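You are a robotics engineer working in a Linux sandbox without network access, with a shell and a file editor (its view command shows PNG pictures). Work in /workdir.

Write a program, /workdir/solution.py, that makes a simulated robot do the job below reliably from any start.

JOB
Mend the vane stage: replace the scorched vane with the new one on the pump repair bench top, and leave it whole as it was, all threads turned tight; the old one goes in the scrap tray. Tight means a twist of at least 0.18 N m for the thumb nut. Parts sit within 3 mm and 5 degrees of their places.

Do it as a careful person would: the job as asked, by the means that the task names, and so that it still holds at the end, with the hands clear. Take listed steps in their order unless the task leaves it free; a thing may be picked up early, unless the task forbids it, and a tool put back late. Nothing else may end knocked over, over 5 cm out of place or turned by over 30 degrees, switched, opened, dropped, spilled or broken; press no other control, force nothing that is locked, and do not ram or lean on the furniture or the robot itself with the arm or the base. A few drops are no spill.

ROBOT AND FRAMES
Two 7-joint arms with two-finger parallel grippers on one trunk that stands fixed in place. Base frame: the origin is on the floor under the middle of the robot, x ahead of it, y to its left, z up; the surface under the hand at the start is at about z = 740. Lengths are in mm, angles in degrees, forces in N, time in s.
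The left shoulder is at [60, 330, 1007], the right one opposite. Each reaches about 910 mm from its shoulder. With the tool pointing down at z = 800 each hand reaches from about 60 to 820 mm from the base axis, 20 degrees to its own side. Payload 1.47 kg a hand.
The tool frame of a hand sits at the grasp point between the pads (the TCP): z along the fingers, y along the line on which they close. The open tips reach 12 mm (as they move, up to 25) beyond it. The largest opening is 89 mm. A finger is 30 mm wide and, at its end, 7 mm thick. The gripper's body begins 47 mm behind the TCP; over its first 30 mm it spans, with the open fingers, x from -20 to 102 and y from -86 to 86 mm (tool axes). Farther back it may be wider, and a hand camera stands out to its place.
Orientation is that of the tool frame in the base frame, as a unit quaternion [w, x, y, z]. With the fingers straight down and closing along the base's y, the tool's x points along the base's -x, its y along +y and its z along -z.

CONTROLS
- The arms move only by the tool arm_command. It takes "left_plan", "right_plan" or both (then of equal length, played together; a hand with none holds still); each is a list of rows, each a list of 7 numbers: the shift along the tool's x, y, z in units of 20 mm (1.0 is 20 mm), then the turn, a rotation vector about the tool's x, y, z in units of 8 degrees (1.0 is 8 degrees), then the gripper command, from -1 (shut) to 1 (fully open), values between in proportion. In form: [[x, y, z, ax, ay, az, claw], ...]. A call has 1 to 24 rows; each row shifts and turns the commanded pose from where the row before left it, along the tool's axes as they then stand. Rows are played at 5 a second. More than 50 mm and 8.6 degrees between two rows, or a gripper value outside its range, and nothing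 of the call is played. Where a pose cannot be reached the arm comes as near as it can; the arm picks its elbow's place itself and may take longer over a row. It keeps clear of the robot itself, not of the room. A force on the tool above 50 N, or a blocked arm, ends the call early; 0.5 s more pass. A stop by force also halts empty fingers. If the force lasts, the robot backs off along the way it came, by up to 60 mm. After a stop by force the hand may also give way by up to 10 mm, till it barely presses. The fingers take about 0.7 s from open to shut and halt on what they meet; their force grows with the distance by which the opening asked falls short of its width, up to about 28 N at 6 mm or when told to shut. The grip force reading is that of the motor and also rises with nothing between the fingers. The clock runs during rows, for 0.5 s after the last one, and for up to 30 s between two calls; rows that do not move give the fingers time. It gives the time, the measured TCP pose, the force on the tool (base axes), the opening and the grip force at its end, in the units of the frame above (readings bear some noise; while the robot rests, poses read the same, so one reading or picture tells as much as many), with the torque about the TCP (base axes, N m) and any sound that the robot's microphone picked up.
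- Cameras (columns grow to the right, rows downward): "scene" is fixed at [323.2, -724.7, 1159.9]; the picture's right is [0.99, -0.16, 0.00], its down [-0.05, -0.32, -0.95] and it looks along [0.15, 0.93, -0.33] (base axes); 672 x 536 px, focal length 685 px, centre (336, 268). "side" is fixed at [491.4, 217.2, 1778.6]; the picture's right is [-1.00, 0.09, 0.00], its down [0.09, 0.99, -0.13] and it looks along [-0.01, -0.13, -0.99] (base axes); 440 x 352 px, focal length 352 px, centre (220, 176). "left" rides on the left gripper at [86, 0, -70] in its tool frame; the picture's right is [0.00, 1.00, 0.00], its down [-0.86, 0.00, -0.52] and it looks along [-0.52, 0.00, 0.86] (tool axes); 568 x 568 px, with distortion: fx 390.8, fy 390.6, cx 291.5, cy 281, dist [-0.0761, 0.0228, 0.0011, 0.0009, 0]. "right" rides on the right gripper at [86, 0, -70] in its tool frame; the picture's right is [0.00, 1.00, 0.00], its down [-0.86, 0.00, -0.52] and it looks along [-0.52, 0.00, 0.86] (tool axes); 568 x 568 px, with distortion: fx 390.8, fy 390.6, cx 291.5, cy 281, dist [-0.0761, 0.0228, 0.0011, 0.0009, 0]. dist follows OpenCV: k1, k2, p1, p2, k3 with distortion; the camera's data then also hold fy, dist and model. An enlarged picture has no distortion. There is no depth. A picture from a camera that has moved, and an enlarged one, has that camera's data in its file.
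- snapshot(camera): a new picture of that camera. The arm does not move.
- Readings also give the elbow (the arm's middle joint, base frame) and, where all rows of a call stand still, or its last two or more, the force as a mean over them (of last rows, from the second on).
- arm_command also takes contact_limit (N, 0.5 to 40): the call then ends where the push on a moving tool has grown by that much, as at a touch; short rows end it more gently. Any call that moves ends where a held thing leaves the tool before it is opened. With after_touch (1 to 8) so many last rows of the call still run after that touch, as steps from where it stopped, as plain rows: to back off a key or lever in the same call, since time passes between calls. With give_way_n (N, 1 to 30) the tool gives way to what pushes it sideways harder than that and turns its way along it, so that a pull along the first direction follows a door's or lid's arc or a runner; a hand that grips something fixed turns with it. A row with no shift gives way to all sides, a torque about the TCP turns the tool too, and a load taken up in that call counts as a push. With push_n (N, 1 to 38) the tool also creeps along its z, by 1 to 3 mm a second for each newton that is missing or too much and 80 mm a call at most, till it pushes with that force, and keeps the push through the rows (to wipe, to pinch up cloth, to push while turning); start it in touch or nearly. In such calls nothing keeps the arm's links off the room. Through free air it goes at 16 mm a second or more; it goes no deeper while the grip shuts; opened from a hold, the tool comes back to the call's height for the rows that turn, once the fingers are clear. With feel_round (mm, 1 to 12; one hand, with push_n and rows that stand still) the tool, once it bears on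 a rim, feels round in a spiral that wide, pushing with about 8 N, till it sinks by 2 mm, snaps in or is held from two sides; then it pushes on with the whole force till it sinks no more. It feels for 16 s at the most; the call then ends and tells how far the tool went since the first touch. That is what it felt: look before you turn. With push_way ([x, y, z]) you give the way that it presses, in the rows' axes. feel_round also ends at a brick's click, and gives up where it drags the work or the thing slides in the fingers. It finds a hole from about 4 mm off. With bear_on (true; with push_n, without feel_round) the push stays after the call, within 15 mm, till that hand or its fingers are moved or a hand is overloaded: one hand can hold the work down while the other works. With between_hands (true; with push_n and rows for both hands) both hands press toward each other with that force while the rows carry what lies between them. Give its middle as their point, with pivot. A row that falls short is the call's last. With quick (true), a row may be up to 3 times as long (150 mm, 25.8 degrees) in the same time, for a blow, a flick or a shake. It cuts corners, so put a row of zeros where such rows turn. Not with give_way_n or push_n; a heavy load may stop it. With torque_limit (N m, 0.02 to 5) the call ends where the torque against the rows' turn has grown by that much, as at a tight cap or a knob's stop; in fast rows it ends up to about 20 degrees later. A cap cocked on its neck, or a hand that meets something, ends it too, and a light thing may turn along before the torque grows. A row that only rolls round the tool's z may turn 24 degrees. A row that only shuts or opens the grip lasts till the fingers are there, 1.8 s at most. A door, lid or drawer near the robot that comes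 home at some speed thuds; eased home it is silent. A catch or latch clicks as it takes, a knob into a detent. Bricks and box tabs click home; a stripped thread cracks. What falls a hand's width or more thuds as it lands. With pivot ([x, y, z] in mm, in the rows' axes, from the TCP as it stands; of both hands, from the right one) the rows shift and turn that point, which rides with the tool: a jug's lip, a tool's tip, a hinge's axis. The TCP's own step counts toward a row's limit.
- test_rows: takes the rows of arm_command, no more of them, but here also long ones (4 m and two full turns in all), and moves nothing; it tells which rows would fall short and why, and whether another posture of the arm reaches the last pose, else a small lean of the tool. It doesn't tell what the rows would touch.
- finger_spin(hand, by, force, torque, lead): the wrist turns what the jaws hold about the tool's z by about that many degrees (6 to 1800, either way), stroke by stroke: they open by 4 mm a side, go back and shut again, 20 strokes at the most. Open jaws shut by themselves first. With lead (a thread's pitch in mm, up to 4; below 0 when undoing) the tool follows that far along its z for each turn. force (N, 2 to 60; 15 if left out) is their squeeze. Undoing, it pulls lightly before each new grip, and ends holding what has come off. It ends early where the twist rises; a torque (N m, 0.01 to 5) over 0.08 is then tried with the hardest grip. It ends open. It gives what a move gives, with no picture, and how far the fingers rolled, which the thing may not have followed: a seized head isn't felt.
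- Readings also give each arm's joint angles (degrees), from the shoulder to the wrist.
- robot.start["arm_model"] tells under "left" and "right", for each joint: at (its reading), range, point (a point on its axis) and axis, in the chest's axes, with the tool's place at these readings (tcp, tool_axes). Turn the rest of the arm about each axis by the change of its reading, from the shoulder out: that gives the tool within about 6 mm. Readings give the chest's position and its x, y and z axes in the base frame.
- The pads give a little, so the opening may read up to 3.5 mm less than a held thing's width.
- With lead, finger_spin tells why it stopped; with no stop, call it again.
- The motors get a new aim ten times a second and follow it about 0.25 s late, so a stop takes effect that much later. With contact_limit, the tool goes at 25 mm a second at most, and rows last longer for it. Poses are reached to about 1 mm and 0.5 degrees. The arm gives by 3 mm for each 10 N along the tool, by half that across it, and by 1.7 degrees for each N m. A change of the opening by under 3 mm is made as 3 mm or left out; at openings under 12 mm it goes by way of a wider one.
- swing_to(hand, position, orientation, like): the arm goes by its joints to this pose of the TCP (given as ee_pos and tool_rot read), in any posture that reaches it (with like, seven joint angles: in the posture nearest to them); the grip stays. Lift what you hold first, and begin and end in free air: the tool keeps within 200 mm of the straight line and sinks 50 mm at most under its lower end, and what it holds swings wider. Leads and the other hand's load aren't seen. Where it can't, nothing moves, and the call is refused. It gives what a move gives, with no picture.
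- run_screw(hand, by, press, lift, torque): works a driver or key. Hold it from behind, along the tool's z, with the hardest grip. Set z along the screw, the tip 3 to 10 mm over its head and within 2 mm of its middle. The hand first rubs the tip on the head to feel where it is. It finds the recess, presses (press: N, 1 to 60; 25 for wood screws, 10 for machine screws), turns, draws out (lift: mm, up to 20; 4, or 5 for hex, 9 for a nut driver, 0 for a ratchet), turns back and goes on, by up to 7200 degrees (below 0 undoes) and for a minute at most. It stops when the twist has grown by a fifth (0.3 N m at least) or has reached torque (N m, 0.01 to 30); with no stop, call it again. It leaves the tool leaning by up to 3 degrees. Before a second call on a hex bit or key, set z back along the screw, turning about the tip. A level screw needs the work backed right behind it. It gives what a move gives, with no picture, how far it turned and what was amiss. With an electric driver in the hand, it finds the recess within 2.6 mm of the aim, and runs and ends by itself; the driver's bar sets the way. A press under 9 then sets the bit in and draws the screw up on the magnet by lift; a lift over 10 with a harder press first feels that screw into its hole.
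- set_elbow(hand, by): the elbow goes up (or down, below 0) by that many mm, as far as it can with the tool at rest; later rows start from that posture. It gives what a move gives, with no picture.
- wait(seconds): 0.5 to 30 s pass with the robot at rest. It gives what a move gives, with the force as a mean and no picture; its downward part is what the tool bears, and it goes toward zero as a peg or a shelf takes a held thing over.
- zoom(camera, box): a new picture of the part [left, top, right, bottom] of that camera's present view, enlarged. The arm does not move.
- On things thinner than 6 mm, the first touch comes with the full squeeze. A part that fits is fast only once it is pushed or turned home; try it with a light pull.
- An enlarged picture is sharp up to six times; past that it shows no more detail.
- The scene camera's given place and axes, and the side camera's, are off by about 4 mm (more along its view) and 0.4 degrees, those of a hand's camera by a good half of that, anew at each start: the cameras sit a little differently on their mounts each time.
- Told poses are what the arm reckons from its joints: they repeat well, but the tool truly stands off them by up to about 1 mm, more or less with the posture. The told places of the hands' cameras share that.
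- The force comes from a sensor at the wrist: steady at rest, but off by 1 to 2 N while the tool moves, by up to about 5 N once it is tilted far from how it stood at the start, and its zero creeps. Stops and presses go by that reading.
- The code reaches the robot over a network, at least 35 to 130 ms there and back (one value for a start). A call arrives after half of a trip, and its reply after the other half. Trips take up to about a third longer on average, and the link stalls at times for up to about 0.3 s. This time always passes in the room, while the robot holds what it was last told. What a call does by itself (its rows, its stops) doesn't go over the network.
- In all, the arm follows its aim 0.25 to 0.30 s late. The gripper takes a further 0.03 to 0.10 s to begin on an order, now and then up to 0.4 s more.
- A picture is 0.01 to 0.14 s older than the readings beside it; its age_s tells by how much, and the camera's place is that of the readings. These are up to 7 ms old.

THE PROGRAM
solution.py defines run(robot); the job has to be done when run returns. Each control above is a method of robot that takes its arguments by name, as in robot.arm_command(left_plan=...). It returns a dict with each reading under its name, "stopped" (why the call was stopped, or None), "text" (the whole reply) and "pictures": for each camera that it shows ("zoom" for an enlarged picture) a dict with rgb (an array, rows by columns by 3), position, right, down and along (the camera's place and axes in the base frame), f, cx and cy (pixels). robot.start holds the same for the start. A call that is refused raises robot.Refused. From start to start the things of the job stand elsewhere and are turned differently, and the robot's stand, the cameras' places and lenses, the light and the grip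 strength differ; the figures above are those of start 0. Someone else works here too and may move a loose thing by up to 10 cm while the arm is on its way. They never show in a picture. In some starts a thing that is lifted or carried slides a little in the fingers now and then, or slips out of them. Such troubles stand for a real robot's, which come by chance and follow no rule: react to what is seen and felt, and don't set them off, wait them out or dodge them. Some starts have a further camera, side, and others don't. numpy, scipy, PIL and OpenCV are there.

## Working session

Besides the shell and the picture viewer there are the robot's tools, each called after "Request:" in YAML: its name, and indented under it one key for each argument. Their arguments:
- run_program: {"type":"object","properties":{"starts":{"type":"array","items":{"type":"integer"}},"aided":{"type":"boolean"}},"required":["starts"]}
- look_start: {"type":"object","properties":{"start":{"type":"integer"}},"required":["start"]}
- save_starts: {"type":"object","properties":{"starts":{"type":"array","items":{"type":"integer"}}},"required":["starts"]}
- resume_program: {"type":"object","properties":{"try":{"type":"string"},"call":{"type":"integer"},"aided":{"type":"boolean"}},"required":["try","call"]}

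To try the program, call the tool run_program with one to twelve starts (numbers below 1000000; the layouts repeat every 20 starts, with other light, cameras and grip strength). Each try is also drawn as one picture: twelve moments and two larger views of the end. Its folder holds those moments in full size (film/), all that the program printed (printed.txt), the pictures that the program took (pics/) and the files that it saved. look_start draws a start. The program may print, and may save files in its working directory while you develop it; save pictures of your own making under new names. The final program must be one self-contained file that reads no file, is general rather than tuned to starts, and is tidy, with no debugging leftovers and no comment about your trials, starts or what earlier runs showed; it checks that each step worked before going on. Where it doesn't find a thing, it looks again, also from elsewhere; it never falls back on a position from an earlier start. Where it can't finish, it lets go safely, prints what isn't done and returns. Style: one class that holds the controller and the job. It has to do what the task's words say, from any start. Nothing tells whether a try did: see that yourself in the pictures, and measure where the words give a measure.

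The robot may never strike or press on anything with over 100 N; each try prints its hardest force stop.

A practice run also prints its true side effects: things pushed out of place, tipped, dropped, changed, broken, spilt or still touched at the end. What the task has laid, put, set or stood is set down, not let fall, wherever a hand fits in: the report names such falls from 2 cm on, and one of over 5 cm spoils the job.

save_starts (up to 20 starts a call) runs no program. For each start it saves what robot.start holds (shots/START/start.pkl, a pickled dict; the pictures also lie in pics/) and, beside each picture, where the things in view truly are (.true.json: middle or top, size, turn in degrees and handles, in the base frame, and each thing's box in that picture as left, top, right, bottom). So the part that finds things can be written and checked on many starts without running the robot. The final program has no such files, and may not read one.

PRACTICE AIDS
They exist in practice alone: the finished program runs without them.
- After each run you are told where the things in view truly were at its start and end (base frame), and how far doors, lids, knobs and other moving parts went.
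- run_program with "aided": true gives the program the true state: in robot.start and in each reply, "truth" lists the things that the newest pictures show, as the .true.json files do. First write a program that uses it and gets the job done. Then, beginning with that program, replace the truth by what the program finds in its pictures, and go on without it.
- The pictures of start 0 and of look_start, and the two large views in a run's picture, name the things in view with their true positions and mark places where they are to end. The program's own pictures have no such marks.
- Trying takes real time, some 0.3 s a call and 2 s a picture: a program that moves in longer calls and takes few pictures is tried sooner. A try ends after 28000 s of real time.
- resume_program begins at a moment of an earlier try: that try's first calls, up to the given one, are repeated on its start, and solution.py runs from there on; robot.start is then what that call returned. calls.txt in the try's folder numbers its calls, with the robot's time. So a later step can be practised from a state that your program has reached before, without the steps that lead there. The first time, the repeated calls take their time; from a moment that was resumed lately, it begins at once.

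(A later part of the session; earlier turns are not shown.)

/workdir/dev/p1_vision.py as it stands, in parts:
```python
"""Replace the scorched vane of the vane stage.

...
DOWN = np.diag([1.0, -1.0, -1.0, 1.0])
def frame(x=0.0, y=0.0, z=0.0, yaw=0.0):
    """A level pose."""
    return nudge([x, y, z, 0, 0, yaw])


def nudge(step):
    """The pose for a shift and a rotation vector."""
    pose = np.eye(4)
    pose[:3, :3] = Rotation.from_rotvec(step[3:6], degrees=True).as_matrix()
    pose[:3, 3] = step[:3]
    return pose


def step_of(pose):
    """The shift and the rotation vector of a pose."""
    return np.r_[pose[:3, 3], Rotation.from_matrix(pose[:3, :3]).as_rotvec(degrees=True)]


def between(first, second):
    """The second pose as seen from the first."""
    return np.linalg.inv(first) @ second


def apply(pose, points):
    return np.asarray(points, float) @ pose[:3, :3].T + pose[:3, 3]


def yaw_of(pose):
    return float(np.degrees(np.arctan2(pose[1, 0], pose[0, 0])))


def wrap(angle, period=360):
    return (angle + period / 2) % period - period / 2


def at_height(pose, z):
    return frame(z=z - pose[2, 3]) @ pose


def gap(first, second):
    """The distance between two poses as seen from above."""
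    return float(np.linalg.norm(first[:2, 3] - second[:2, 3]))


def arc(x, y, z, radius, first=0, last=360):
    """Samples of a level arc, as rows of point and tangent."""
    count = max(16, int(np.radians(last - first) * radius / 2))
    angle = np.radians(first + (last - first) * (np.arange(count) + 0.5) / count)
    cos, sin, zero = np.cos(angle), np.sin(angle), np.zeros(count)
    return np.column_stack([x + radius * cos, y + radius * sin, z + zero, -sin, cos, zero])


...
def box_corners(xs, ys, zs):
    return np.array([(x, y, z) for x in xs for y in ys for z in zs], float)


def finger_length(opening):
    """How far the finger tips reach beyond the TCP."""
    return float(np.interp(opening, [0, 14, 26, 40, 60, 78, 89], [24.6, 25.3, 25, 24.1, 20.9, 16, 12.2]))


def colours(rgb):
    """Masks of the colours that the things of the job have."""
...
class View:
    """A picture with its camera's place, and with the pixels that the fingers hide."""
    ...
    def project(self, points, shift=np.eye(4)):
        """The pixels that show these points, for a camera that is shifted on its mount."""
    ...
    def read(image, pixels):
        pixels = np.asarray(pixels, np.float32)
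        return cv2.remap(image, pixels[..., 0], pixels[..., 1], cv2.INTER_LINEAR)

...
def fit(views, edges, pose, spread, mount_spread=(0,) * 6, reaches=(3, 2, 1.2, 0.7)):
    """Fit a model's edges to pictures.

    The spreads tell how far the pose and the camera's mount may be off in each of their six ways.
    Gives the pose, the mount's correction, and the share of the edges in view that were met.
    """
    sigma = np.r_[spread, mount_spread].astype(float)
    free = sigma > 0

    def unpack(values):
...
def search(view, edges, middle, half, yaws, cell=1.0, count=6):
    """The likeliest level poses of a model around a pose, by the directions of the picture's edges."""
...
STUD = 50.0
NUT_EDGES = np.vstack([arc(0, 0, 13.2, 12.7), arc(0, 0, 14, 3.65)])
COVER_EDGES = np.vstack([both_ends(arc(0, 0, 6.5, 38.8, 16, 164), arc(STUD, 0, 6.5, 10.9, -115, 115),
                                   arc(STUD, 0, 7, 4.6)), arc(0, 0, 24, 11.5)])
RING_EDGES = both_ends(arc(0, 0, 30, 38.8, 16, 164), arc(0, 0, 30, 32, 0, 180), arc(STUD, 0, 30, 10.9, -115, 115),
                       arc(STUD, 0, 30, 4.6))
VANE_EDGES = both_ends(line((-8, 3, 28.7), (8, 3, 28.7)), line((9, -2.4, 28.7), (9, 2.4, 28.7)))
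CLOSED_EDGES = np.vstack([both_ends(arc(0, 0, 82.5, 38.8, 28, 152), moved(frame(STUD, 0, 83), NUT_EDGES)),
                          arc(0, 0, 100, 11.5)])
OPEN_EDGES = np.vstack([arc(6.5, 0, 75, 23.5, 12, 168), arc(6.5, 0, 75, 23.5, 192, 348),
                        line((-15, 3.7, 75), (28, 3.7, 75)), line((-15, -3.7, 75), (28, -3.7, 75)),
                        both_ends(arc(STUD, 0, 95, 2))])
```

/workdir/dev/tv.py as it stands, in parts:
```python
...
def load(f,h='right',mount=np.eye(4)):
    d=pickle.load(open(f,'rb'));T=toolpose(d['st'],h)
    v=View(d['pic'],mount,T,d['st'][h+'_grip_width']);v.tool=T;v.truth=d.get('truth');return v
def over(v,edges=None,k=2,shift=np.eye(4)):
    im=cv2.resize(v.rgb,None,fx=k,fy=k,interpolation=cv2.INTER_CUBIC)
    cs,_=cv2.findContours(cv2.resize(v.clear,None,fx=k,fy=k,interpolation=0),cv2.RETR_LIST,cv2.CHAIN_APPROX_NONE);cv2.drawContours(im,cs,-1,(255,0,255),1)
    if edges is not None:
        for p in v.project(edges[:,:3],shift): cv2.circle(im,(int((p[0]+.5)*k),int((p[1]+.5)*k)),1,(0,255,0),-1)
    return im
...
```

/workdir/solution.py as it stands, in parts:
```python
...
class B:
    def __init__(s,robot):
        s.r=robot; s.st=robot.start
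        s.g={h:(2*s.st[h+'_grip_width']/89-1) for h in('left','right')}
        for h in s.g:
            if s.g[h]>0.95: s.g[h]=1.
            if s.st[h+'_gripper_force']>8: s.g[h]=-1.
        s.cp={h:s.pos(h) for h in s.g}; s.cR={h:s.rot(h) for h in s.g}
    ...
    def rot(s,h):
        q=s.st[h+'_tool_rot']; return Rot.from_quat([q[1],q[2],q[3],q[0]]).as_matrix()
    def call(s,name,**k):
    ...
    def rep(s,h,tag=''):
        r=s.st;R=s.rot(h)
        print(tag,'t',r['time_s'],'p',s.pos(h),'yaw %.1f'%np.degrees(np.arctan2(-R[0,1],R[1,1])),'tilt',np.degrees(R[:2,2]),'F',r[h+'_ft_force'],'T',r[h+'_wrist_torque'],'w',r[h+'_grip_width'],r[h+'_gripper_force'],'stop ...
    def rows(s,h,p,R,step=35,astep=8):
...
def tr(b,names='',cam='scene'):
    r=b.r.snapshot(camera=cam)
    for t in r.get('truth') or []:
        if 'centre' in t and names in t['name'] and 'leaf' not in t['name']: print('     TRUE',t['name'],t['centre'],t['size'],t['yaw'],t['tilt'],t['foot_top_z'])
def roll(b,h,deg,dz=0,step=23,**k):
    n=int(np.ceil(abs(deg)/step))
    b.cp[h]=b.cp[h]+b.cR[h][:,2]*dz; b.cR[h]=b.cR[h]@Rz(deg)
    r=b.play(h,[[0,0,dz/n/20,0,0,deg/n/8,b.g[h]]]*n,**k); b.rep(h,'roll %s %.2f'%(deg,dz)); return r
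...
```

View /workdir/v.png

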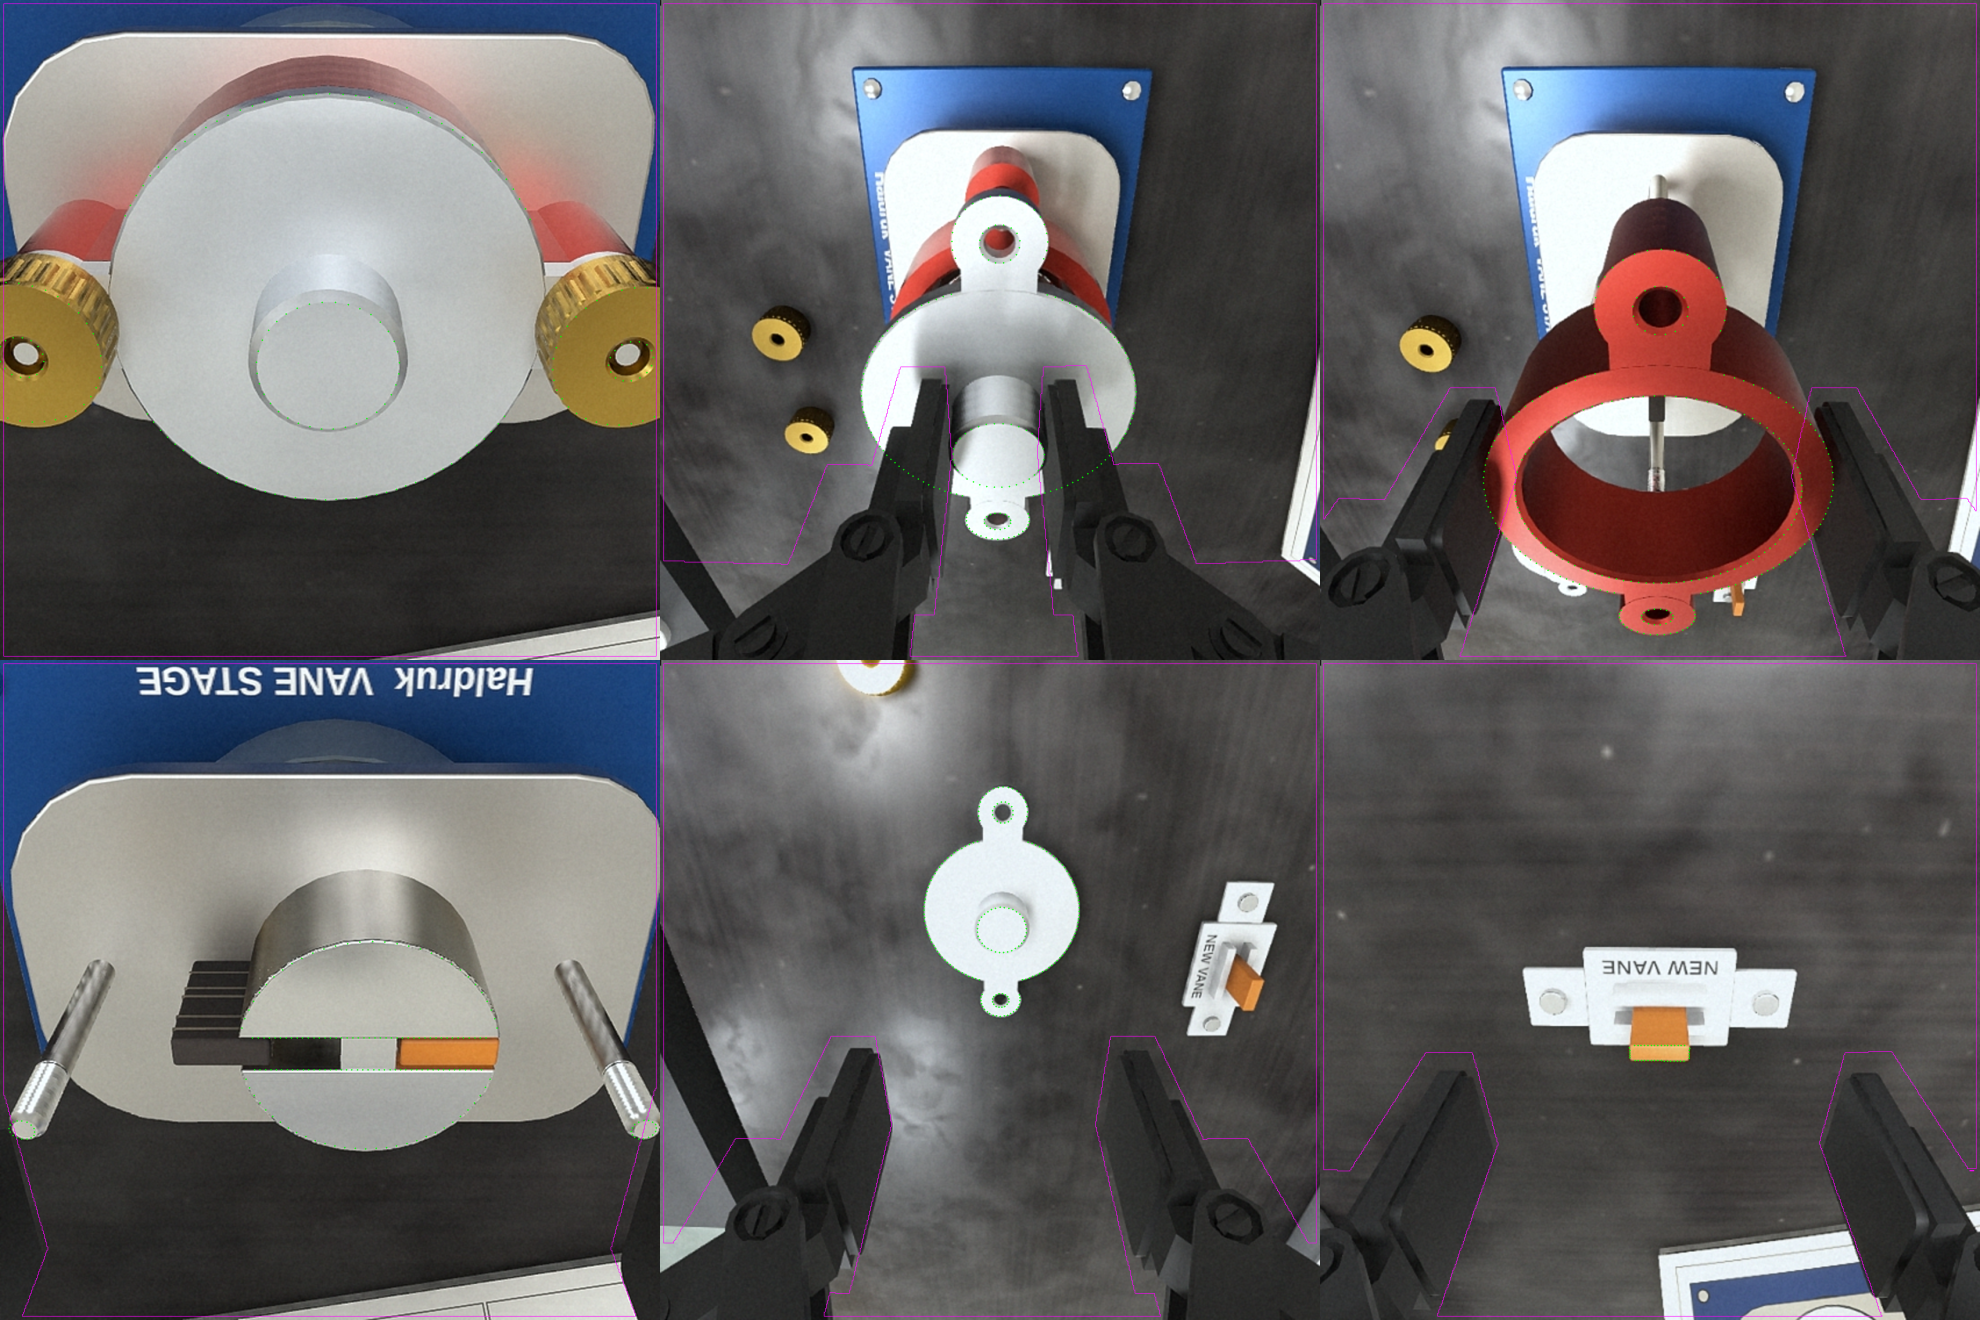

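```bash
cd /workdir; cat > dev/p2_job.py <<'EOF'

SHOULDER = {"left": (60, 330), "right": (60, -330)}
BENCH = 740.0       # rough height of the bench top; a touch on the stage gives the exact one
CRUISE = 160.0      # height of the TCP over the bench at which a held part clears the stage
STUD_TOP = 95.0
PITCH = 1.0
THREAD = 6.0        # how far a nut rises till it is free
STROKE = 238.0      # one turn of the wrist on a nut
TIGHT = 0.30        # twist aimed for, in N m
LEVEL = (3, 3, 0, 0, 0, 4)


@dataclass
class Part:
    name: str
    edges: np.ndarray
    colour: str
    face: np.ndarray    # points that show the colour
    size: float         # radius of its footprint
    hold: np.ndarray    # pose of the TCP on it
    width: float        # between the pads
    opening: float      # of the fingers that come for it
    period: int         # the turn after which it is the same again
    seat: np.ndarray    # its place in the stage's frame
    pose: np.ndarray = None     # where it was last seen or left


def nut(side):
    face = np.vstack([arc(0, 0, 14, 8), arc(0, 0, 9, 12.5), arc(0, 0, 4, 12.5)])[:, :3]
    return Part("thumb nut", NUT_EDGES, "yellow", face, 13, frame(z=27.5) @ DOWN, 25.4, 36, 15,
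                frame(side * STUD, 0, 83))


def cover():
    return Part("end cover", COVER_EDGES, "white", arc(0, 0, 7, 30)[:, :3], 61, frame(z=35) @ DOWN, 26, 44, 180,
                frame(z=76))


def ring():
    return Part("stator ring", RING_EDGES, "red", arc(0, 0, 30, 35.5)[:, :3], 61, frame(z=26) @ DOWN, 78, 89, 180,
                frame(z=46))


def vane(name, colour):
    face = box_corners((-6, -3, 0, 3, 6), (-1, 1), (29,))
    return Part(name, VANE_EDGES, colour, face, 10, frame(-12.6, 0, 37) @ DOWN, 6, 16, 180, frame(-20.3, 0, 46))


class Unfinished(Exception):
    """The job cannot go on."""


class Lost(Exception):
    """The part that was carried has left the fingers."""


class VaneJob:
    """Controls both arms and mends the vane stage."""

    def __init__(self, robot):
        self.robot = robot
        self.state = robot.start
        self.aim = {hand: self.tool(hand) for hand in SHOULDER}
        self.claw = {hand: 1.0 for hand in SHOULDER}
        self.mount = {hand: np.eye(4) for hand in SHOULDER}
        self.stage = {}         # the stage's pose as each hand reckons it
        self.hand = "right"     # the hand at work
        self.held = None        # the part in that hand
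        self.grasp = None       # the pose of that part in the tool's frame
        self.tray = None
        self.nuts, self.cover, self.ring = [nut(-1), nut(1)], cover(), ring()
        self.old, self.new = vane("scorched vane", "dark"), vane("new vane", "orange")

    # Readings

    def reading(self, name):
        return self.state[f"{self.hand}_{name}"]

    def tool(self, hand=None):
        hand = hand or self.hand
        pose = frame(*self.state[hand + "_ee_pos"])
        pose[:3, :3] = Rotation.from_quat(np.roll(self.state[hand + "_tool_rot"], -1)).as_matrix()
        return pose

    def bench(self):
        return self.stage[self.hand][2, 3] if self.hand in self.stage else BENCH

    def bearing(self, pose):
        """The direction of a pose from the shoulder: a tool with this yaw has its wrist in mid range."""
        x, y = pose[:2, 3] - SHOULDER[self.hand]
        return float(np.degrees(np.arctan2(y, x)))

    def wind(self, pose):
        """How far the wrist is turned from mid range with the tool in this pose."""
        return wrap(yaw_of(pose) - self.bearing(pose) - self.lean) + self.lean

    @property
    def lean(self):
        return 20 if self.hand == "right" else -20

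    def look(self, at=None, radius=0):
        """A picture from the hand's camera, enlarged to a radius around a point if one is given."""
        if at is None:
            picture = self.robot.snapshot(camera=self.hand)["pictures"][self.hand]
        else:
            lens = self.robot.start["pictures"][self.hand]
            whole = View(lens, np.eye(4), self.start_tool[self.hand], 89)
            at = apply(self.start_tool[self.hand] @ np.linalg.inv(self.tool()), at)
            size = len(whole.rgb)
            half = min(radius * lens["f"] / np.linalg.norm(at - whole.pose[:3, 3]), size / 2)
            middle = np.clip(whole.project(at), half, size - half)
            box = [int(value) for value in np.r_[middle - half, middle + half]]
            picture = self.robot.zoom(camera=self.hand, box=box)["pictures"]["zoom"]
        return View(picture, self.mount[self.hand], self.tool(), self.reading("grip_width"))

    # Motion

    def play(self, rows, **limits):
        """Play rows of shift and turn. Tells whether they ran to their end."""
        for first in range(0, len(rows), 24):
            plan = [[float(value) for value in row] for row in rows[first:first + 24]]
            self.state = self.robot.arm_command(**{self.hand + "_plan": plan}, **limits)
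            if self.state["stopped"]:
                self.aim[self.hand] = self.tool()
            if self.held and not self.gripping(self.held):
                self.held = None
                raise Lost
            if self.state["stopped"]:
                return False
        return True

    def rows_to(self, target, pace=35):
        """Rows along a straight line that turn the way which keeps the wrist in its range."""
        start = self.aim[self.hand]
        swing = self.wind(target) + self.bearing(target) - self.wind(start) - self.bearing(start)
        rest = step_of(between(frame(yaw=swing) @ start, target))[3:]
        shift = target[:3, 3] - start[:3, 3]
        turn = abs(swing) + np.linalg.norm(rest)
        count = int(np.ceil(max(np.linalg.norm(shift) / pace, turn / 8.2, 1)))
        poses = []
        for share in np.linspace(0, 1, count + 1):
            pose = frame(yaw=swing * share) @ start @ nudge(np.r_[0, 0, 0, rest * share])
            pose[:3, 3] = start[:3, 3] + shift * share
            poses.append(pose)
        self.aim[self.hand] = target
        return [self.row(step_of(between(a, b))) for a, b in zip(poses, poses[1:])]

    def rows_round(self, angle, rise=0.0):
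        """Rows that only roll the tool, anticlockwise as seen from above."""
        count = int(np.ceil(abs(angle) / 23.9))
        step = np.array([0, 0, -rise, 0, 0, -angle])
        self.aim[self.hand] = self.aim[self.hand] @ nudge(step)
        return [self.row(step / count)] * count

    def rows_grip(self, opening):
        self.claw[self.hand] = float(np.clip(2 * opening / 89 - 1, -1, 1))
        return [self.row(np.zeros(6))]

    def row(self, step):
        return np.r_[step[:3] / 20, step[3:] / 8, self.claw[self.hand]]

    def grip(self, opening):
        self.play(self.rows_grip(opening))

    def gripping(self, part):
        return -4.5 < self.reading("grip_width") - part.width < 3

    def move(self, target, **limits):
        return self.play(self.rows_to(target), **limits)

    def settle(self, target, within=0.3):
        """Go to a pose close by, and correct what the arm leaves over."""
        self.move(target)
        for _ in range(4):
            miss = step_of(between(self.tool(), target))
            if np.linalg.norm(miss[:2]) < within and abs(miss[2]) < 1 and np.linalg.norm(miss[3:]) < 0.4:
                break
            self.aim[self.hand] = self.tool()
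            self.move(target)

    def travel(self, target):
        """Go to a pose in free air: up, across and down."""
        height = self.bench() + CRUISE
        start = self.aim[self.hand]
        rows = []
        if gap(start, target) > 8 or abs(wrap(yaw_of(start) - yaw_of(target))) > 8:
            if start[2, 3] < height - 1:
                rows += self.rows_to(at_height(start, height))
            if target[2, 3] < height - 1:
                rows += self.rows_to(at_height(target, height))
        arrived = self.play(rows + self.rows_to(target))
        if arrived and np.linalg.norm(self.tool()[:3, 3] - target[:3, 3]) > 3:
            self.aim[self.hand] = self.tool()
            arrived = self.move(target)
        return arrived and np.linalg.norm(self.tool()[:3, 3] - target[:3, 3]) < 5

    def lower(self, target, force=5):
        """Go down to a pose or to a touch. Tells how far above the pose the tool has stayed."""
        for _ in range(3):
            before = self.tool()[2, 3]
            if self.move(target, contact_limit=force) or before - self.tool()[2, 3] < 1:
                break
        return self.tool()[2, 3] - target[2, 3]

    def rise(self, by):
        return self.move(frame(z=by) @ self.aim[self.hand])

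    def use(self, hand):
        """Take the other hand out of the way and go on with this one."""
        self.hand = "left" if hand == "right" else "right"
        self.rest()
        self.hand = hand

    def rest(self):
        side = np.sign(SHOULDER[self.hand][1])
        self.travel(frame(370, side * 340, self.bench() + 320, -side * 110) @ DOWN)

    def clearance(self, tool, opening, part=None):
        """The room that the gripper in this pose has to the stage and to the other things."""
        half = opening / 2
        fingers = box_corners((-15, 0, 15), (-half - 10, -half, half, half + 10), (finger_length(opening),))
        body = np.vstack([box_corners((-20, 20), (-half - 42, -half, half, half + 42), (-47,)),
                          box_corners((60, 102), (-30, 0, 30), (-47,))])
        points = apply(tool, np.vstack([fingers, body]))
        return min(self.room(point, part) for point in points)

    def room(self, point, part=None):
        """The distance from a point to the nearest of the known things, but for one part."""
        stage = self.stage[self.hand]
        boxes = [(stage, (88, 62, 8)), (stage, (68, 45, 46)), (stage, (63, 39, 100)), (self.tray, (66, 52, 26)),
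                 (self.holder, (46, 20, 14)), (frame(stage[0, 3] + 220, 0, stage[2, 3]), (110, 600, 30)),
                 (frame(stage[0, 3] + 260, 0, stage[2, 3]), (110, 600, 270))]
        boxes += [(other.pose, (other.size, min(other.size, 39), 30))
                  for other in (*self.nuts, self.cover, self.ring, self.new)
                  if other is not part and other.pose is not None]
        return min(np.linalg.norm(np.maximum(abs(apply(np.linalg.inv(pose), point)) - size, 0))
                   for pose, size in boxes if pose is not None)

    def handiest(self, part, pose):
        """Of the poses in which a part looks the same, the one in which the hand gets at it best."""
        def merit(option):
            tool = option @ part.hold
            wind = abs(self.wind(tool))
            return (min(self.clearance(tool, part.opening, part), 12) - 0.02 * wind - 0.5 * max(wind - 125, 0)
                    - 0.01 * abs(wrap(yaw_of(tool) - yaw_of(self.aim[self.hand]))))
        return max((pose @ frame(yaw=turn) for turn in range(0, 360, part.period)), key=merit)

    # Finding things

    def outlooks(self, around):
        """Pictures from more and more places around a pose."""
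        for x, y, height, turn in ((0, 0, 250, 90), (0, 0, 250, -90), (-90, 110, 300, 0), (-90, -110, 300, 0),
                                   (-60, 200, 340, -90), (-60, -200, 340, 90)):
            spot = frame(min(around[0, 3] + x, 620), around[1, 3] + y, self.bench() + height)
            self.travel(spot @ frame(yaw=self.bearing(spot) + turn) @ DOWN)
            yield self.look()

    def stage_in(self, views, around, half):
        """The closed stage in these pictures, or None."""
        best, best_score = None, 0.5
        for view in views:
            for guess in search(view, CLOSED_EDGES, around, half, range(0, 180, 15), cell=1.5):
                pose, _, score = fit([view], CLOSED_EDGES, guess, (4, 4, 4, 0, 0, 8), reaches=(8, 5, 3, 2, 1.2))
                nuts = min(view.share("yellow", apply(pose @ part.seat, part.face)) for part in self.nuts)
                wall = view.share("red", apply(pose, np.vstack([arc(0, 0, z, 39)[:, :3] for z in (52, 60, 68)])))
                score += min(nuts, 0.3) + min(wall, 0.1) * 3 - 0.4
                if score > best_score:
                    best, best_score = pose, score
        return best

    def find_stage(self):
        middle = frame(520, 0, BENCH)
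        stage = self.stage_in(self.first_views, middle, 260)
        for view in self.outlooks(middle) if stage is None else ():
            stage = self.stage_in([view], middle, 300)
            if stage is not None:
                break
        if stage is None:
            raise Unfinished("the vane stage was not found")
        return stage if abs(wrap(yaw_of(stage) - 45)) < 90 else stage @ frame(yaw=180)

    def survey(self, stage):
        """Measure the stage, and how the camera sits on this hand, by a touch and from several sides."""
        def above(height, turn):
            return frame(*stage[:2, 3], stage[2, 3] + height, self.bearing(stage) + turn) @ DOWN

        turn = 90 * np.sign(self.wind(self.aim[self.hand]))
        self.travel(above(190, turn))
        views = [self.look()]
        stage, _, score = fit(views, CLOSED_EDGES, stage, (4, 4, 4, 0, 0, 4), reaches=(8, 5, 3, 2, 1.2))
        if score < 0.4:
            raise Unfinished("the vane stage is not as expected")
        knob = 100 + finger_length(0)
        self.play(self.rows_grip(0) + self.rows_to(above(knob + 15, turn)))
        if self.lower(above(knob - 10, turn), force=3) < 1:
            raise Unfinished("the cover's knob was not felt")
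        stage = at_height(stage, self.tool()[2, 3] - knob)
        self.play(self.rows_to(above(140, turn)) + self.rows_grip(89))
        views.append(self.look())
        for angle, rise in ((-turn, 0), (-turn, 0), (0, 50)):
            self.play(self.rows_round(angle) if angle else self.rows_to(frame(z=rise) @ self.aim[self.hand]))
            views.append(self.look())
        stage, mount, score = fit(views, CLOSED_EDGES, stage, LEVEL, (2.5, 2.5, 2.5, 0.3, 0.3, 0.3),
                                  reaches=(5, 3, 2, 1.2, 0.7, 0.7))
        if score < 0.4:
            raise Unfinished("the vane stage could not be measured")
        self.stage[self.hand], self.mount[self.hand] = stage, mount

    def tray_in(self, view, around):
        """The scrap tray in a picture, or None."""
        middle = frame(*around[:2, 3], self.bench() + 22)
        image, seen = view.plan(middle, 300, 2)
        mask = cv2.morphologyEx((colours(image)["yellow"] & seen).astype(np.uint8), cv2.MORPH_OPEN, np.ones((3, 3)))
        outlines = cv2.findContours(mask, cv2.RETR_EXTERNAL, cv2.CHAIN_APPROX_SIMPLE)[0]
        if not outlines:
            return None
        (y, x), sides, angle = cv2.minAreaRect(max(outlines, key=cv2.contourArea))
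        if not (55 < max(sides) < 85 and 40 < min(sides) < 68):
            return None
        return at_height(middle, self.bench()) @ frame(2 * x - 300, 2 * y - 300, 0, 90 * (sides[0] > sides[1]) - angle)

    def find_tray(self, view):
        around = self.tray if self.tray is not None else frame(50, 250) @ frame(*self.stage[self.hand][:3, 3])
        tray = self.tray_in(view, around)
        for view in self.outlooks(around) if tray is None else ():
            tray = self.tray_in(view, around)
            if tray is not None:
                break
        if tray is None:
            raise Unfinished("the scrap tray was not found")
        self.tray = tray

    def part_in(self, view, part, around, half):
        """An upright part at the height of a pose and near it, or None."""
        yaws = range(0, 180, 6) if part.period == 180 else [0]
        spread = (3, 3, 0.3, 0, 0, 5 if part.period == 180 else 0)
        best, best_score = None, 0.55
        for guess in search(view, part.edges, frame(*around[:3, 3]), half, yaws):
            pose, _, score = fit([view], part.edges, guess, spread)
            if view.share(part.colour, apply(pose, part.face)) > 0.2 and score > best_score:
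                best, best_score = pose, score
        return best

    def locate(self, part):
        """Hover over a part, ready to take it, and measure where it is."""
        for _ in range(4):
            self.hover(part, self.handiest(part, part.pose))
            pose = self.part_in(self.look(), part, part.pose, 15)
            if pose is not None and gap(pose, part.pose) < 8:
                part.pose = pose
                return
            for view in self.outlooks(part.pose) if pose is None else ():
                for height in (part.pose[2, 3], self.bench()):
                    pose = self.part_in(view, part, at_height(part.pose, height), 220) if pose is None else pose
                if pose is not None:
                    break
            if pose is None:
                break
            part.pose = pose
        raise Unfinished(f"the {part.name} was not found")

    def hover(self, part, pose):
        self.travel(frame(z=55) @ pose @ part.hold)
        if self.reading("grip_width") < 60:
            self.grip(max(part.opening, 64))

    # Handling parts

    def take(self, part, pose):
        """Close the fingers on a part. Tells whether they hold it."""
        tool = pose @ part.hold
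        self.travel(frame(z=55) @ tool)
        self.grip(part.opening)
        self.settle(frame(z=22) @ tool)
        if self.lower(tool) < 2:
            self.settle(tool)
            self.grip(0)
            if self.gripping(part):
                self.held, self.grasp = part, between(self.tool(), pose)
                return True
            self.grip(part.opening)
        self.rise(55)
        return False

    def fetch(self, part):
        """Find a part and close the fingers on it."""
        for _ in range(4):
            self.locate(part)
            if self.take(part, self.handiest(part, part.pose)):
                return
        raise Unfinished(f"the {part.name} could not be taken")

    def lift(self, by):
        """Draw the held part straight up. Tells whether it came."""
        return self.move(frame(z=by) @ self.aim[self.hand], contact_limit=14)

    def tool_for(self, pose):
        """The pose of the tool that brings the held part to a pose."""
        return pose @ np.linalg.inv(self.grasp)

    def check_grasp(self):
        """Look at the held part, which may have slid between the pads."""
        part = self.held
        expected = self.tool() @ self.grasp
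        view = self.look(apply(expected, (0, 0, 12)), part.size * 1.3 + 12)
        pose, _, score = fit([view], part.edges, expected, (2, 0.3, 2, 0.3, 3, 0.5), reaches=(5, 3, 2, 1.2, 0.7))
        return pose, score

    def release(self, pose):
        part, self.held = self.held, None
        self.grip(part.opening)
        part.pose = pose
        self.rise(55)

    def free_spots(self, part):
        """Places on the bench for a part, the handiest first."""
        stage = self.stage[self.hand]
        rim = np.vstack([box_corners((-part.size, 0, part.size), (0,), (5,)),
                         box_corners((0,), (-part.opening / 2 - 10, part.opening / 2 + 10), (5,))])
        spots = []
        for x in range(-170, 31, 20):
            for y in range(-190, 191, 20):
                spot = frame(stage[0, 3] + x, stage[1, 3] + y, stage[2, 3], yaw_of(stage))
                reach = np.linalg.norm(spot[:2, 3] - SHOULDER[self.hand])
                room = min(self.room(point, part) for point in apply(spot, rim))
                if room > 12 and 300 < reach < 690:
                    spots.append((np.hypot(x, y) - 4 * min(room, 45) + max(390 - reach, reach - 610, 0), spot))
        return [spot for _, spot in sorted(spots, key=lambda item: item[0])]

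    def park(self):
        """Set the held part down on a free place of the bench."""
        part, tried = self.held, []
        for spot in self.free_spots(part):
            if len(tried) < 4 and all(gap(spot, other) > 70 for other in tried):
                tried.append(spot)
                tool = self.tool_for(self.handiest(part, spot))
                self.travel(frame(z=36) @ tool)
                self.check_grasp()
                if 0.5 < self.lower(frame(z=-4) @ tool, force=4) < 12:
                    self.release(at_height(self.tool() @ self.grasp, self.bench()))
                    return
        raise Unfinished(f"no place was found for the {part.name}")

    def insert(self, seat, entry, tries):
        """Lower the held part to its seat; it meets what it goes on or into this far above that."""
        self.travel(frame(z=entry + 12) @ self.tool_for(seat))
        self.check_grasp()
        for x, y in tries:
            tool = self.tool_for(seat @ frame(x, y))
            self.settle(at_height(tool, min(tool[2, 3] + entry + 3, self.tool()[2, 3] + 3)), 0.25)
            if self.lower(frame(z=-3) @ tool, force=6) < 3 + min(entry / 2, 3):
                return True
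            self.rise(3)
        return False

    def seen_at(self, part, pose, spread=(1, 1, 1, 1, 1, 1)):
        """How far a part is from a pose, as a shift and a turn; None if it is not there."""
        view = self.look(apply(pose, (0, 0, 15)), part.size * 1.2 + 12)
        found, _, score = fit([view], part.edges, pose, spread, reaches=(4, 3, 2, 1.2, 0.7))
        if score > 0.5 and view.share(part.colour, apply(found, part.face)) > 0.2:
            return step_of(between(pose, found))
        return None

    def seat_of(self, part):
        """A part's place on the stage, turned the way that suits the wrist."""
        seat = self.stage[self.hand] @ part.seat
        return min((seat @ frame(yaw=turn) for turn in range(0, 360, part.period)),
                   key=lambda option: abs(self.wind(option)))

    # The thumb nuts

    def regrip(self, part, angle):
        """Let a nut go, roll the wrist and take it again."""
        self.play(self.rows_grip(part.opening) + self.rows_round(angle) + self.rows_grip(0))
        if not self.gripping(part):
            raise Unfinished("the thumb nut is not between the fingers")

    def nut_pose(self, part, rise, wind):
        """The pose of a nut on its stud, turned so that the wrist that holds it is wound this far."""
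        seat = self.stage[self.hand] @ part.seat
        return frame(*seat[:2, 3], seat[2, 3] + rise, self.bearing(seat) + wind)

    def nut_rise(self, part):
        """How far a nut on its stud stands above the cover, or None if it is not there."""
        seat = self.stage[self.hand] @ part.seat
        view = self.look(apply(seat, (0, 0, 15)), 28)
        fits = [fit([view], part.edges, frame(z=rise) @ seat, (0.3, 0.3, 2, 0, 0, 0)) for rise in (0, 3, 6)]
        pose, _, score = max(fits, key=lambda result: result[2])
        if score > 0.5 and view.share(part.colour, apply(pose, part.face)) > 0.2:
            return pose[2, 3] - seat[2, 3]
        return None

    def undo(self, part):
        rise = 0.0
        for _ in range(4):
            if self.take(part, self.nut_pose(part, rise, -STROKE / 2)):
                self.held = None
                for stroke in range(int(((THREAD - rise) / PITCH * 360 + 150) / STROKE) + 1):
                    if stroke:
                        self.regrip(part, -STROKE)
                    self.play(self.rows_round(STROKE, PITCH * STROKE / 360))
                self.held = part
                part.pose = self.nut_pose(part, THREAD, 0)
                try:
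                    if self.move(frame(z=10) @ self.aim[self.hand], contact_limit=6):
                        return self.put_aside(part)
                    self.release(part.pose)
                except Lost:
                    self.rise(45)
            self.hover(part, self.nut_pose(part, 0, 0))
            rise = self.nut_rise(part)
            if rise is None:
                return self.put_aside(part)
        raise Unfinished("a thumb nut does not come off")

    def twist(self):
        return float(self.reading("wrist_torque")[2])

    def tighten(self, part):
        """Turn the held nut on in small steps till the twist is high enough."""
        best = 0.0
        for _ in range(3):
            self.grip(part.opening)
            self.play(self.rows_round(60 - self.wind(self.aim[self.hand]) + 1e-3))
            self.settle(self.nut_pose(part, 0, 60) @ part.hold)
            zero = self.twist()
            self.grip(0)
            twists = []
            for _ in range(20):
                self.play(self.rows_round(-4))
                twists.append(self.twist() - zero)
                if len(twists) >= 3:
                    best = max(best, float(np.median(twists[-3:])))
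                if best >= TIGHT:
                    return True
            if best >= 0.24:
                return True
        return False

    def screw_on(self, part):
        for _ in range(4):
            if self.run_down(part):
                tight = self.tighten(part)
                self.grip(part.opening)
                self.hover(part, self.nut_pose(part, 0, self.wind(self.aim[self.hand])))
                rise = self.nut_rise(part)
                if tight and rise is not None and rise < 1:
                    return
        raise Unfinished("a thumb nut is not tight")

    def run_down(self, part):
        """Turn a nut down its stud till the twist rises."""
        self.hover(part, self.nut_pose(part, 0, STROKE / 2))
        rise = self.nut_rise(part)
        if rise is None or not self.take(part, self.nut_pose(part, rise, STROKE / 2)):
            return False
        self.held = None
        for stroke in range(int(rise / PITCH * 360 / STROKE) + 5):
            if stroke:
                self.regrip(part, STROKE)
            sink = min(PITCH * STROKE / 360, max(rise, 0))
            rise -= sink
            if not self.play(self.rows_round(-STROKE, -sink), torque_limit=0.1):
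                return True
        self.release_nut = None
        self.grip(part.opening)
        return False

    # The steps of the job

    def put_aside(self, part):
        """Bring a part from the stage to the bench."""
        for _ in range(5):
            try:
                if self.held is None:
                    self.fetch(part)
                    if part.pose[2, 3] < self.bench() + 3:
                        return self.release(part.pose)
                if self.lift(max(self.bench() + STUD_TOP + 4 - (self.tool() @ self.grasp)[2, 3], 2)):
                    return self.park()
                self.lower(self.tool_for(part.pose))
                self.release(part.pose)
            except Lost:
                self.rise(10)
        raise Unfinished(f"the {part.name} could not be put aside")

    def take_off(self, part):
        part.pose = self.seat_of(part)
        self.put_aside(part)

    def put_on(self, part, seat):
        """Bring a part from the bench down over the studs."""
        tries = [(0, 0), (1.2, 0), (-1.2, 0), (0, 1.2), (0, -1.2), (2.4, 0), (-2.4, 0)]
        for _ in range(5):
            try:
                self.fetch(part)
                if not self.insert(seat, self.bench() + STUD_TOP - seat[2, 3], tries):
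                    self.park()
                    continue
            except Lost:
                self.rise(10)
                continue
            self.release(seat)
            self.hover(part, seat)
            off = self.seen_at(part, seat)
            if off is not None and np.linalg.norm(off[:3]) < 2.5 and np.linalg.norm(off[3:5]) < 4:
                return
        raise Unfinished(f"the {part.name} is not in its place")

    def find_slot(self):
        """Look at the open stage. Gives its pose with x from the worn side to the sound one."""
        stage = self.stage[self.hand]
        for height, turn in ((150, 0), (150, 180), (190, 90)):
            self.travel(frame(*stage[:2, 3], stage[2, 3] + height, yaw_of(self.seat_of(self.ring)) + turn) @ DOWN)
            self.grip(64)
            view = self.look(apply(stage, (0, 0, 80)), 68)
            pose, _, score = max((fit([view], OPEN_EDGES, stage @ frame(yaw=flip), (1, 1, 0, 0, 0, 1))
                                  for flip in (0, 180)), key=lambda result: result[2])
            if score > 0.5:
                return pose
        raise Unfinished("the rotor was not found")

    def take_out_vane(self):
        part = self.old
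        for _ in range(4):
            slot = self.find_slot()
            part.pose = slot @ part.seat
            tool = min((part.pose @ part.hold @ frame(yaw=turn) for turn in (0, 180)), key=lambda t: abs(self.wind(t)))
            part.hold = between(part.pose, tool)
            try:
                if self.take(part, part.pose):
                    self.lift(40)
                    return self.scrap(part)
            except Lost:
                self.rise(10)
        raise Unfinished("the scorched vane did not come out")

    def scrap(self, part):
        """Stand the held vane in the tray."""
        for _ in range(4):
            tray = self.tray
            spot = frame(*tray[:2, 3], self.bench() + 4)
            spot = frame(*tray[:2, 3], self.bench() + 4 + part.hold[2, 3], self.bearing(spot) - 110) @ DOWN
            start = self.aim[self.hand]
            self.travel(frame(0, spot[1, 3] - start[1, 3], 0) @ at_height(start, self.bench() + 220))
            self.travel(frame(z=160) @ spot)
            self.find_tray(self.look())
            if gap(tray, self.tray) < 20:
                self.travel(frame(z=32) @ spot)
                self.lower(frame(z=-4) @ spot, force=3)
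                return self.release(self.tool() @ self.grasp)
        raise Unfinished("the scorched vane is not in the scrap tray")

    def find_new_vane(self):
        around = frame(60, -250, 4) @ frame(*self.stage[self.hand][:3, 3])
        for view in self.outlooks(around):
            self.new.pose = self.part_in(view, self.new, around, 150)
            if self.new.pose is not None:
                self.holder = frame(z=-4) @ self.new.pose
                return
        raise Unfinished("the new vane was not found")

    def put_in_vane(self):
        part = self.new
        tries = [(0, 0), (0, 0.6), (0, -0.6), (-0.7, 0), (0, 1.2), (0, -1.2), (-0.7, 0.6), (-0.7, -0.6)]
        for _ in range(4):
            seat = self.find_slot() @ part.seat
            try:
                self.fetch(part)
                self.lift(15)
                if not self.insert(seat, 29, tries):
                    raise Unfinished("the new vane does not go into the slot")
            except Lost:
                self.rise(10)
                continue
            self.release(seat)
            self.hover(part, seat)
            off = self.seen_at(part, seat, (2, 1, 0.3, 0, 0, 4))
            if off is not None and np.linalg.norm(off[:3]) < 2 and abs(off[5]) < 3:
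                return
            raise Unfinished("the new vane is askew")
        raise Unfinished("the new vane is not in its slot")

    def mend(self):
        self.start_tool = dict(self.aim)
        self.holder = None
        self.first_views = [View(self.robot.start["pictures"][hand], np.eye(4), self.tool(hand), 89) for hand in SHOULDER]
        stage = self.find_stage()
        self.use("left")
        self.survey(stage)
        self.find_tray(self.first_views[0])
        self.use("right")
        self.survey(self.stage["left"])
        self.find_new_vane()
        for part in self.nuts:
            self.undo(part)
        self.take_off(self.cover)
        self.take_off(self.ring)
        self.use("left")
        self.take_out_vane()
        self.use("right")
        self.put_in_vane()
        for part in (self.ring, self.cover):
            self.put_on(part, self.seat_of(part))
        for part in self.nuts:
            self.put_on(part, self.nut_pose(part, THREAD, STROKE / 2))
            self.screw_on(part)
        self.rest()


def run(robot):
    job = VaneJob(robot)
    try:
        job.mend()
    except Unfinished as reason:
        print("Not done:", reason)
EOF
cat > dev/p3_log.py <<'EOF'


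# ---- development logging (not part of the final program)
import functools, pickle, traceback, time as _time
np.set_printoptions(precision=2, suppress=True, linewidth=200)
_J = [None]; _D = [0]; _N = [0]; _T = [None]
def _s(v):
    if isinstance(v, Part): return v.name
    if isinstance(v, View): return 'v%d' % getattr(v, 'n', -1)
    if isinstance(v, np.ndarray) and v.shape == (4, 4):
        t = np.degrees(v[:2, 2])
        return '<%.1f %.1f %.1f y%.1f%s>' % (*v[:3, 3], yaw_of(v), ' t%.1f,%.1f' % tuple(t) if abs(t).max() > .25 else '')
    if isinstance(v, np.ndarray): return str(v) if v.size < 13 else '[%d]' % len(v)
    if isinstance(v, (list, tuple)): return '(' + ','.join(_s(x) for x in v) + ')' if len(v) < 7 else '[%d]' % len(v)
    if isinstance(v, (float, np.floating)): return '%.2f' % v
    return str(v)
def _p(*a): print('%6.1f' % _J[0].state['time_s'], ' ' * _D[0] + ' '.join(str(x) for x in a))
def _wrap(name, enter):
    f = getattr(VaneJob, name)
    @functools.wraps(f)
    def g(self, *a, **k):
        _J[0] = self
        if enter: _p('>', name, self.hand, *map(_s, a))
        _D[0] += 1
        try: r = f(self, *a, **k)
        except BaseException as e:
            _D[0] -= 1; _p('!', name, type(e).__name__, e); raise
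        _D[0] -= 1
        if not enter or r is not None: _p(name, *(map(_s, a) if not enter else ()), '=', _s(r), *(['at', _s(self.tool()), 'F', self.reading('ft_force'), 'w', self.reading('grip_width')] if name in ('lower', 'settle', 'take', 'lift') else ()))
        return r
    setattr(VaneJob, name, g)
for _n in 'survey undo screw_on run_down tighten put_aside put_on take_out_vane put_in_vane scrap park insert fetch locate release find_new_vane'.split():
    if hasattr(VaneJob, _n): _wrap(_n, True)
for _n in 'stage_in tray_in part_in take lift lower settle check_grasp seen_at nut_rise find_slot'.split():
    if hasattr(VaneJob, _n): _wrap(_n, False)
_look = VaneJob.look
def _look2(self, *a, **k):
    v = _look(self, *a, **k); _N[0] += 1; v.n = _N[0]
    d = dict(v.__dict__); d.pop('smooth'); d['rgb'] = cv2.imencode('.png', v.rgb)[1]; d['clear'] = cv2.imencode('.png', v.clear)[1]
    d.update(tool=self.tool(), truth=_T[0], t=self.state['time_s'], hand=self.hand, stage=self.stage.get(self.hand), held=self.held and self.held.name, grasp=self.grasp)
    pickle.dump(d, open('v%03d.pkl' % v.n, 'wb'))
    if _T[0] and self.held:
        for t in _T[0]:
            if 'centre' in t and np.linalg.norm(np.array(t['centre']) - self.tool()[:3, 3]) < 45: _p('TRUE', t['name'], np.array(t['centre']) - self.tool()[:3, 3], t['yaw'], t['tilt'], t['foot_top_z'])
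    return v
VaneJob.look = _look2
_fit = fit
def fit(views, edges, pose, spread, *a, **k):
    r = _fit(views, edges, pose, spread, *a, **k)
    if r[2] > 0.4 and _J[0]: _p('fit', _s(views), _s(r[0]), 'd', step_of(between(pose, r[0])), 'q%.2f' % r[2], *(['mount', step_of(r[1])] if a else ()))
    return r
class _Robot:
    def __init__(s, r): s._r = r; s.start = r.start; s.Refused = r.Refused
    def __getattr__(s, n):
        f = getattr(s._r, n)
        def g(**k):
            r = f(**k)
            if n in ('snapshot', 'zoom'): _T[0] = r.get('truth')
            elif _J[0]:
                h = _J[0].hand
                ex = [l for l in r['text'].split('\n') if l.strip() and not l.startswith(('left', 'right', 'chest', 'time', 'stop'))]
                F = np.linalg.norm(r[h + '_ft_force'])
                if (r['stopped'] and 'contact_limit' not in k) or ex or F > 9 or 'left the tool' in (r['stopped'] or ''): _p('#', (r['stopped'] or '')[:50], ex or '', 'F', r[h + '_ft_force'], 'w', r[h + '_grip_width'], r[h + '_ee_pos'], 'J', r[h + '_joint angles'])
            return r
        return g
_tw = VaneJob.twist
def _tw2(self):
    v = _tw(self); print('%.2f' % v, end=' '); return v
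VaneJob.twist = _tw2
_run = run
def run(robot):
    import builtins, sys
    log = open('log.txt', 'w'); out = sys.stdout; sys.stdout = log; t0 = _time.time()
    try: _run(_Robot(robot))
    except Exception: traceback.print_exc(file=log)
    finally: sys.stdout = out; log.close()
    L = open('log.txt').read().split('\n')
    print('\n'.join(l[:150] for l in L if ' ! ' in l or 'Not done' in l or 'Error' in l)[-700:]); print('end t', _J[0].state['time_s'], 'real %.0f' % (_time.time() - t0))
EOF
cat > dev/mk.sh <<'EOF'
cd /workdir; cat dev/p1_vision.py dev/p2_job.py > dev/final.py
if [ "$1" = final ]; then cp dev/final.py solution.py; else cat dev/final.py dev/p3_log.py $2 > solution.py; fi
python3 -m py_compile solution.py && echo ok
EOF
sh dev/mk.sh
cat > dev/t_start.py <<'EOF'
import sys,pickle,json,time; sys.path.insert(0,'dev')
from final import *
class R: pass
for n in range(20):
    r=R(); r.start=pickle.load(open(f'shots/{n}/start.pkl','rb')); j=VaneJob(r)
    vs=[View(r.start['pictures'][h],np.eye(4),j.tool(h),89) for h in SHOULDER]
    T={}
    for c in ('left','right','scene'):
        for t in json.load(open(f'shots/{n}/pics/000_{c}.true.json'))['things']: T[t['name']]=t
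    t0=time.time(); s=j.stage_in(vs,frame(520,0,740),260); dt=time.time()-t0
    c=np.array(T['end cover']['centre'][:2]); tr=j.tray_in(vs[0],frame(c[0]+50,c[1]+250,740))
    print(n,None if s is None else (np.round(s[:3,3]-[*c,740],1),round(yaw_of(s))),'%.1fs'%dt,None if tr is None else (np.round(tr[:2,3]-T['scrap tray']['centre'][:2]),round(wrap(yaw_of(tr)-T['scrap tray']['yaw'],180))), c, np.array(T['scrap tray']['centre'][:2])-c, np.array(T['vane stage leaflet']['centre'][:2])-c,T['vane stage leaflet']['yaw'])
EOF
python3 dev/t_start.py
```

```text
ok
0 (array([ 3.4, -0.6,  1.4]), 89) 0.8s (array([-4., -1.]), -1) [446.  50.] [101. 309.] [273. -22.] -77.0Traceback (most recent call last):
  File "/workdir/dev/t_start.py", line 12, in <module>
    print(n,None if s is None else (np.round(s[:3,3]-[*c,740],1),round(yaw_of(s))),'%.1fs'%dt,None if tr is None else (np.round(tr[:2,3]-T['scrap tray']['centre'][:2]),round(wrap(yaw_of(tr)-T['scrap tray']['yaw'],180))), c, np.array(T['scrap tray']['centre'][:2])-c, np.array(T['vane stage leaflet']['centre'][:2])-c,T['vane stage leaflet']['yaw'])
                                                                                                                                                                                                                                                                                    ~^^^^^^^^^^^^^^^^^^^^^^
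KeyError: 'vane stage leaflet'
```

```bash
cd /workdir; sed -i "s/, np.array(T\['vane stage leaflet'\]\['centre'\]\[:2\])-c,T\['vane stage leaflet'\]\['yaw'\])/, [(np.array(v['centre'][:2])-c,v['yaw']) for k,v in T.items() if 'leafl' in k])/" dev/t_start.py; python3 dev/t_start.py
```

```text
0 (array([ 3.4, -0.6,  1.4]), 89) 0.8s (array([-4., -1.]), -1) [446.  50.] [101. 309.] [(array([273., -22.]), -77.0)]
1 (array([-3.9,  2.1,  1.3]), 90) 0.7s (array([-2., -2.]), 0) [546.  50.] [-70. 296.] []
2 (array([ 3.2, -2.7, -5.3]), 89) 0.7s (array([-1., -2.]), 0) [446.  50.] [-55. 284.] [(array([220.,  76.]), -92.0)]
3 (array([-1.2, -0.2,  0.9]), 90) 0.8s (array([-2., -4.]), 0) [496.   0.] [-10. 325.] [(array([263., -41.]), -76.0)]
4 (array([ 0.6, -0.5, -0.7]), 90) 0.7s (array([-5.,  1.]), 0) [ 546. -100.] [ 27. 281.] []
5 (array([ 1.4, -1.9, -0.2]), 90) 0.7s (array([-6., -2.]), -1) [ 496. -100.] [ 43. 299.] []
6 (array([ 1.3,  0. , -2.4]), 90) 0.8s (array([-4., -4.]), 0) [496. -50.] [124. 311.] []
7 (array([-2.9, -1.8,  2.3]), 89) 0.8s (array([-3., -3.]), 0) [596.  50.] [-40. 230.] []
8 (array([-5.1, -2.7,  6.9]), 90) 0.8s (array([ 1., -2.]), 0) [496. -50.] [ 26. 289.] [(array([247., -24.]), -93.0)]
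9 (array([-0.4,  0.8, -1.6]), 90) 0.8s (array([-7., -1.]), 0) [ 546. -100.] [ 22. 300.] [(array([210., -70.]), -91.0)]
10 (array([-5. , -0.5,  1.1]), 90) 0.8s (array([-1., -1.]), -1) [496.   0.] [ 79. 281.] [(array([255., -83.]), -75.0)]
11 (array([-0.6,  2.5, -1.3]), 89) 0.8s (array([-0., -1.]), 0) [496. -50.] [ 47. 320.] [(array([240., -57.]), -93.0)]
12 (array([-2.4,  1.7,  3.8]), 90) 0.8s (array([-1.,  1.]), 0) [446.  50.] [ 25. 225.] [(array([292.,  14.]), -78.0)]
13 (array([ 4.7, -0.5,  0.3]), 90) 0.8s (array([ 4., -0.]), 0) [446.   0.] [ 38. 239.] [(array([258., -47.]), -79.0)]
14 (array([-0.7, -1.1,  3.7]), 90) 0.8s (array([-1., -1.]), -1) [446.  50.] [178. 198.] [(array([ 193., -123.]), -88.0)]
15 (array([ 0.5, -2.5,  1.3]), 90) 0.8s (array([-4.,  0.]), 0) [496.  50.] [-58. 216.] []
16 (array([-2.6, -2.3,  1. ]), 89) 0.8s (array([-6., -8.]), 0) [596.   0.] [ 32. 274.] []
17 (array([-2.4, -0.4,  4.8]), 90) 0.8s (array([-3., -1.]), 1) [446. 100.] [163. 216.] [(array([ 272., -106.]), -95.0)]
18 (array([-0.3,  0.6, -0.9]), 90) 0.8s (array([-3., -0.]), 0) [446. -50.] [ 28. 219.] [(array([246., -88.]), -103.0)]
19 (array([3.2, 2.3, 1. ]), 90) 0.8s (array([-0.,  1.]), 0) [446.  50.] [164. 265.] []
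```

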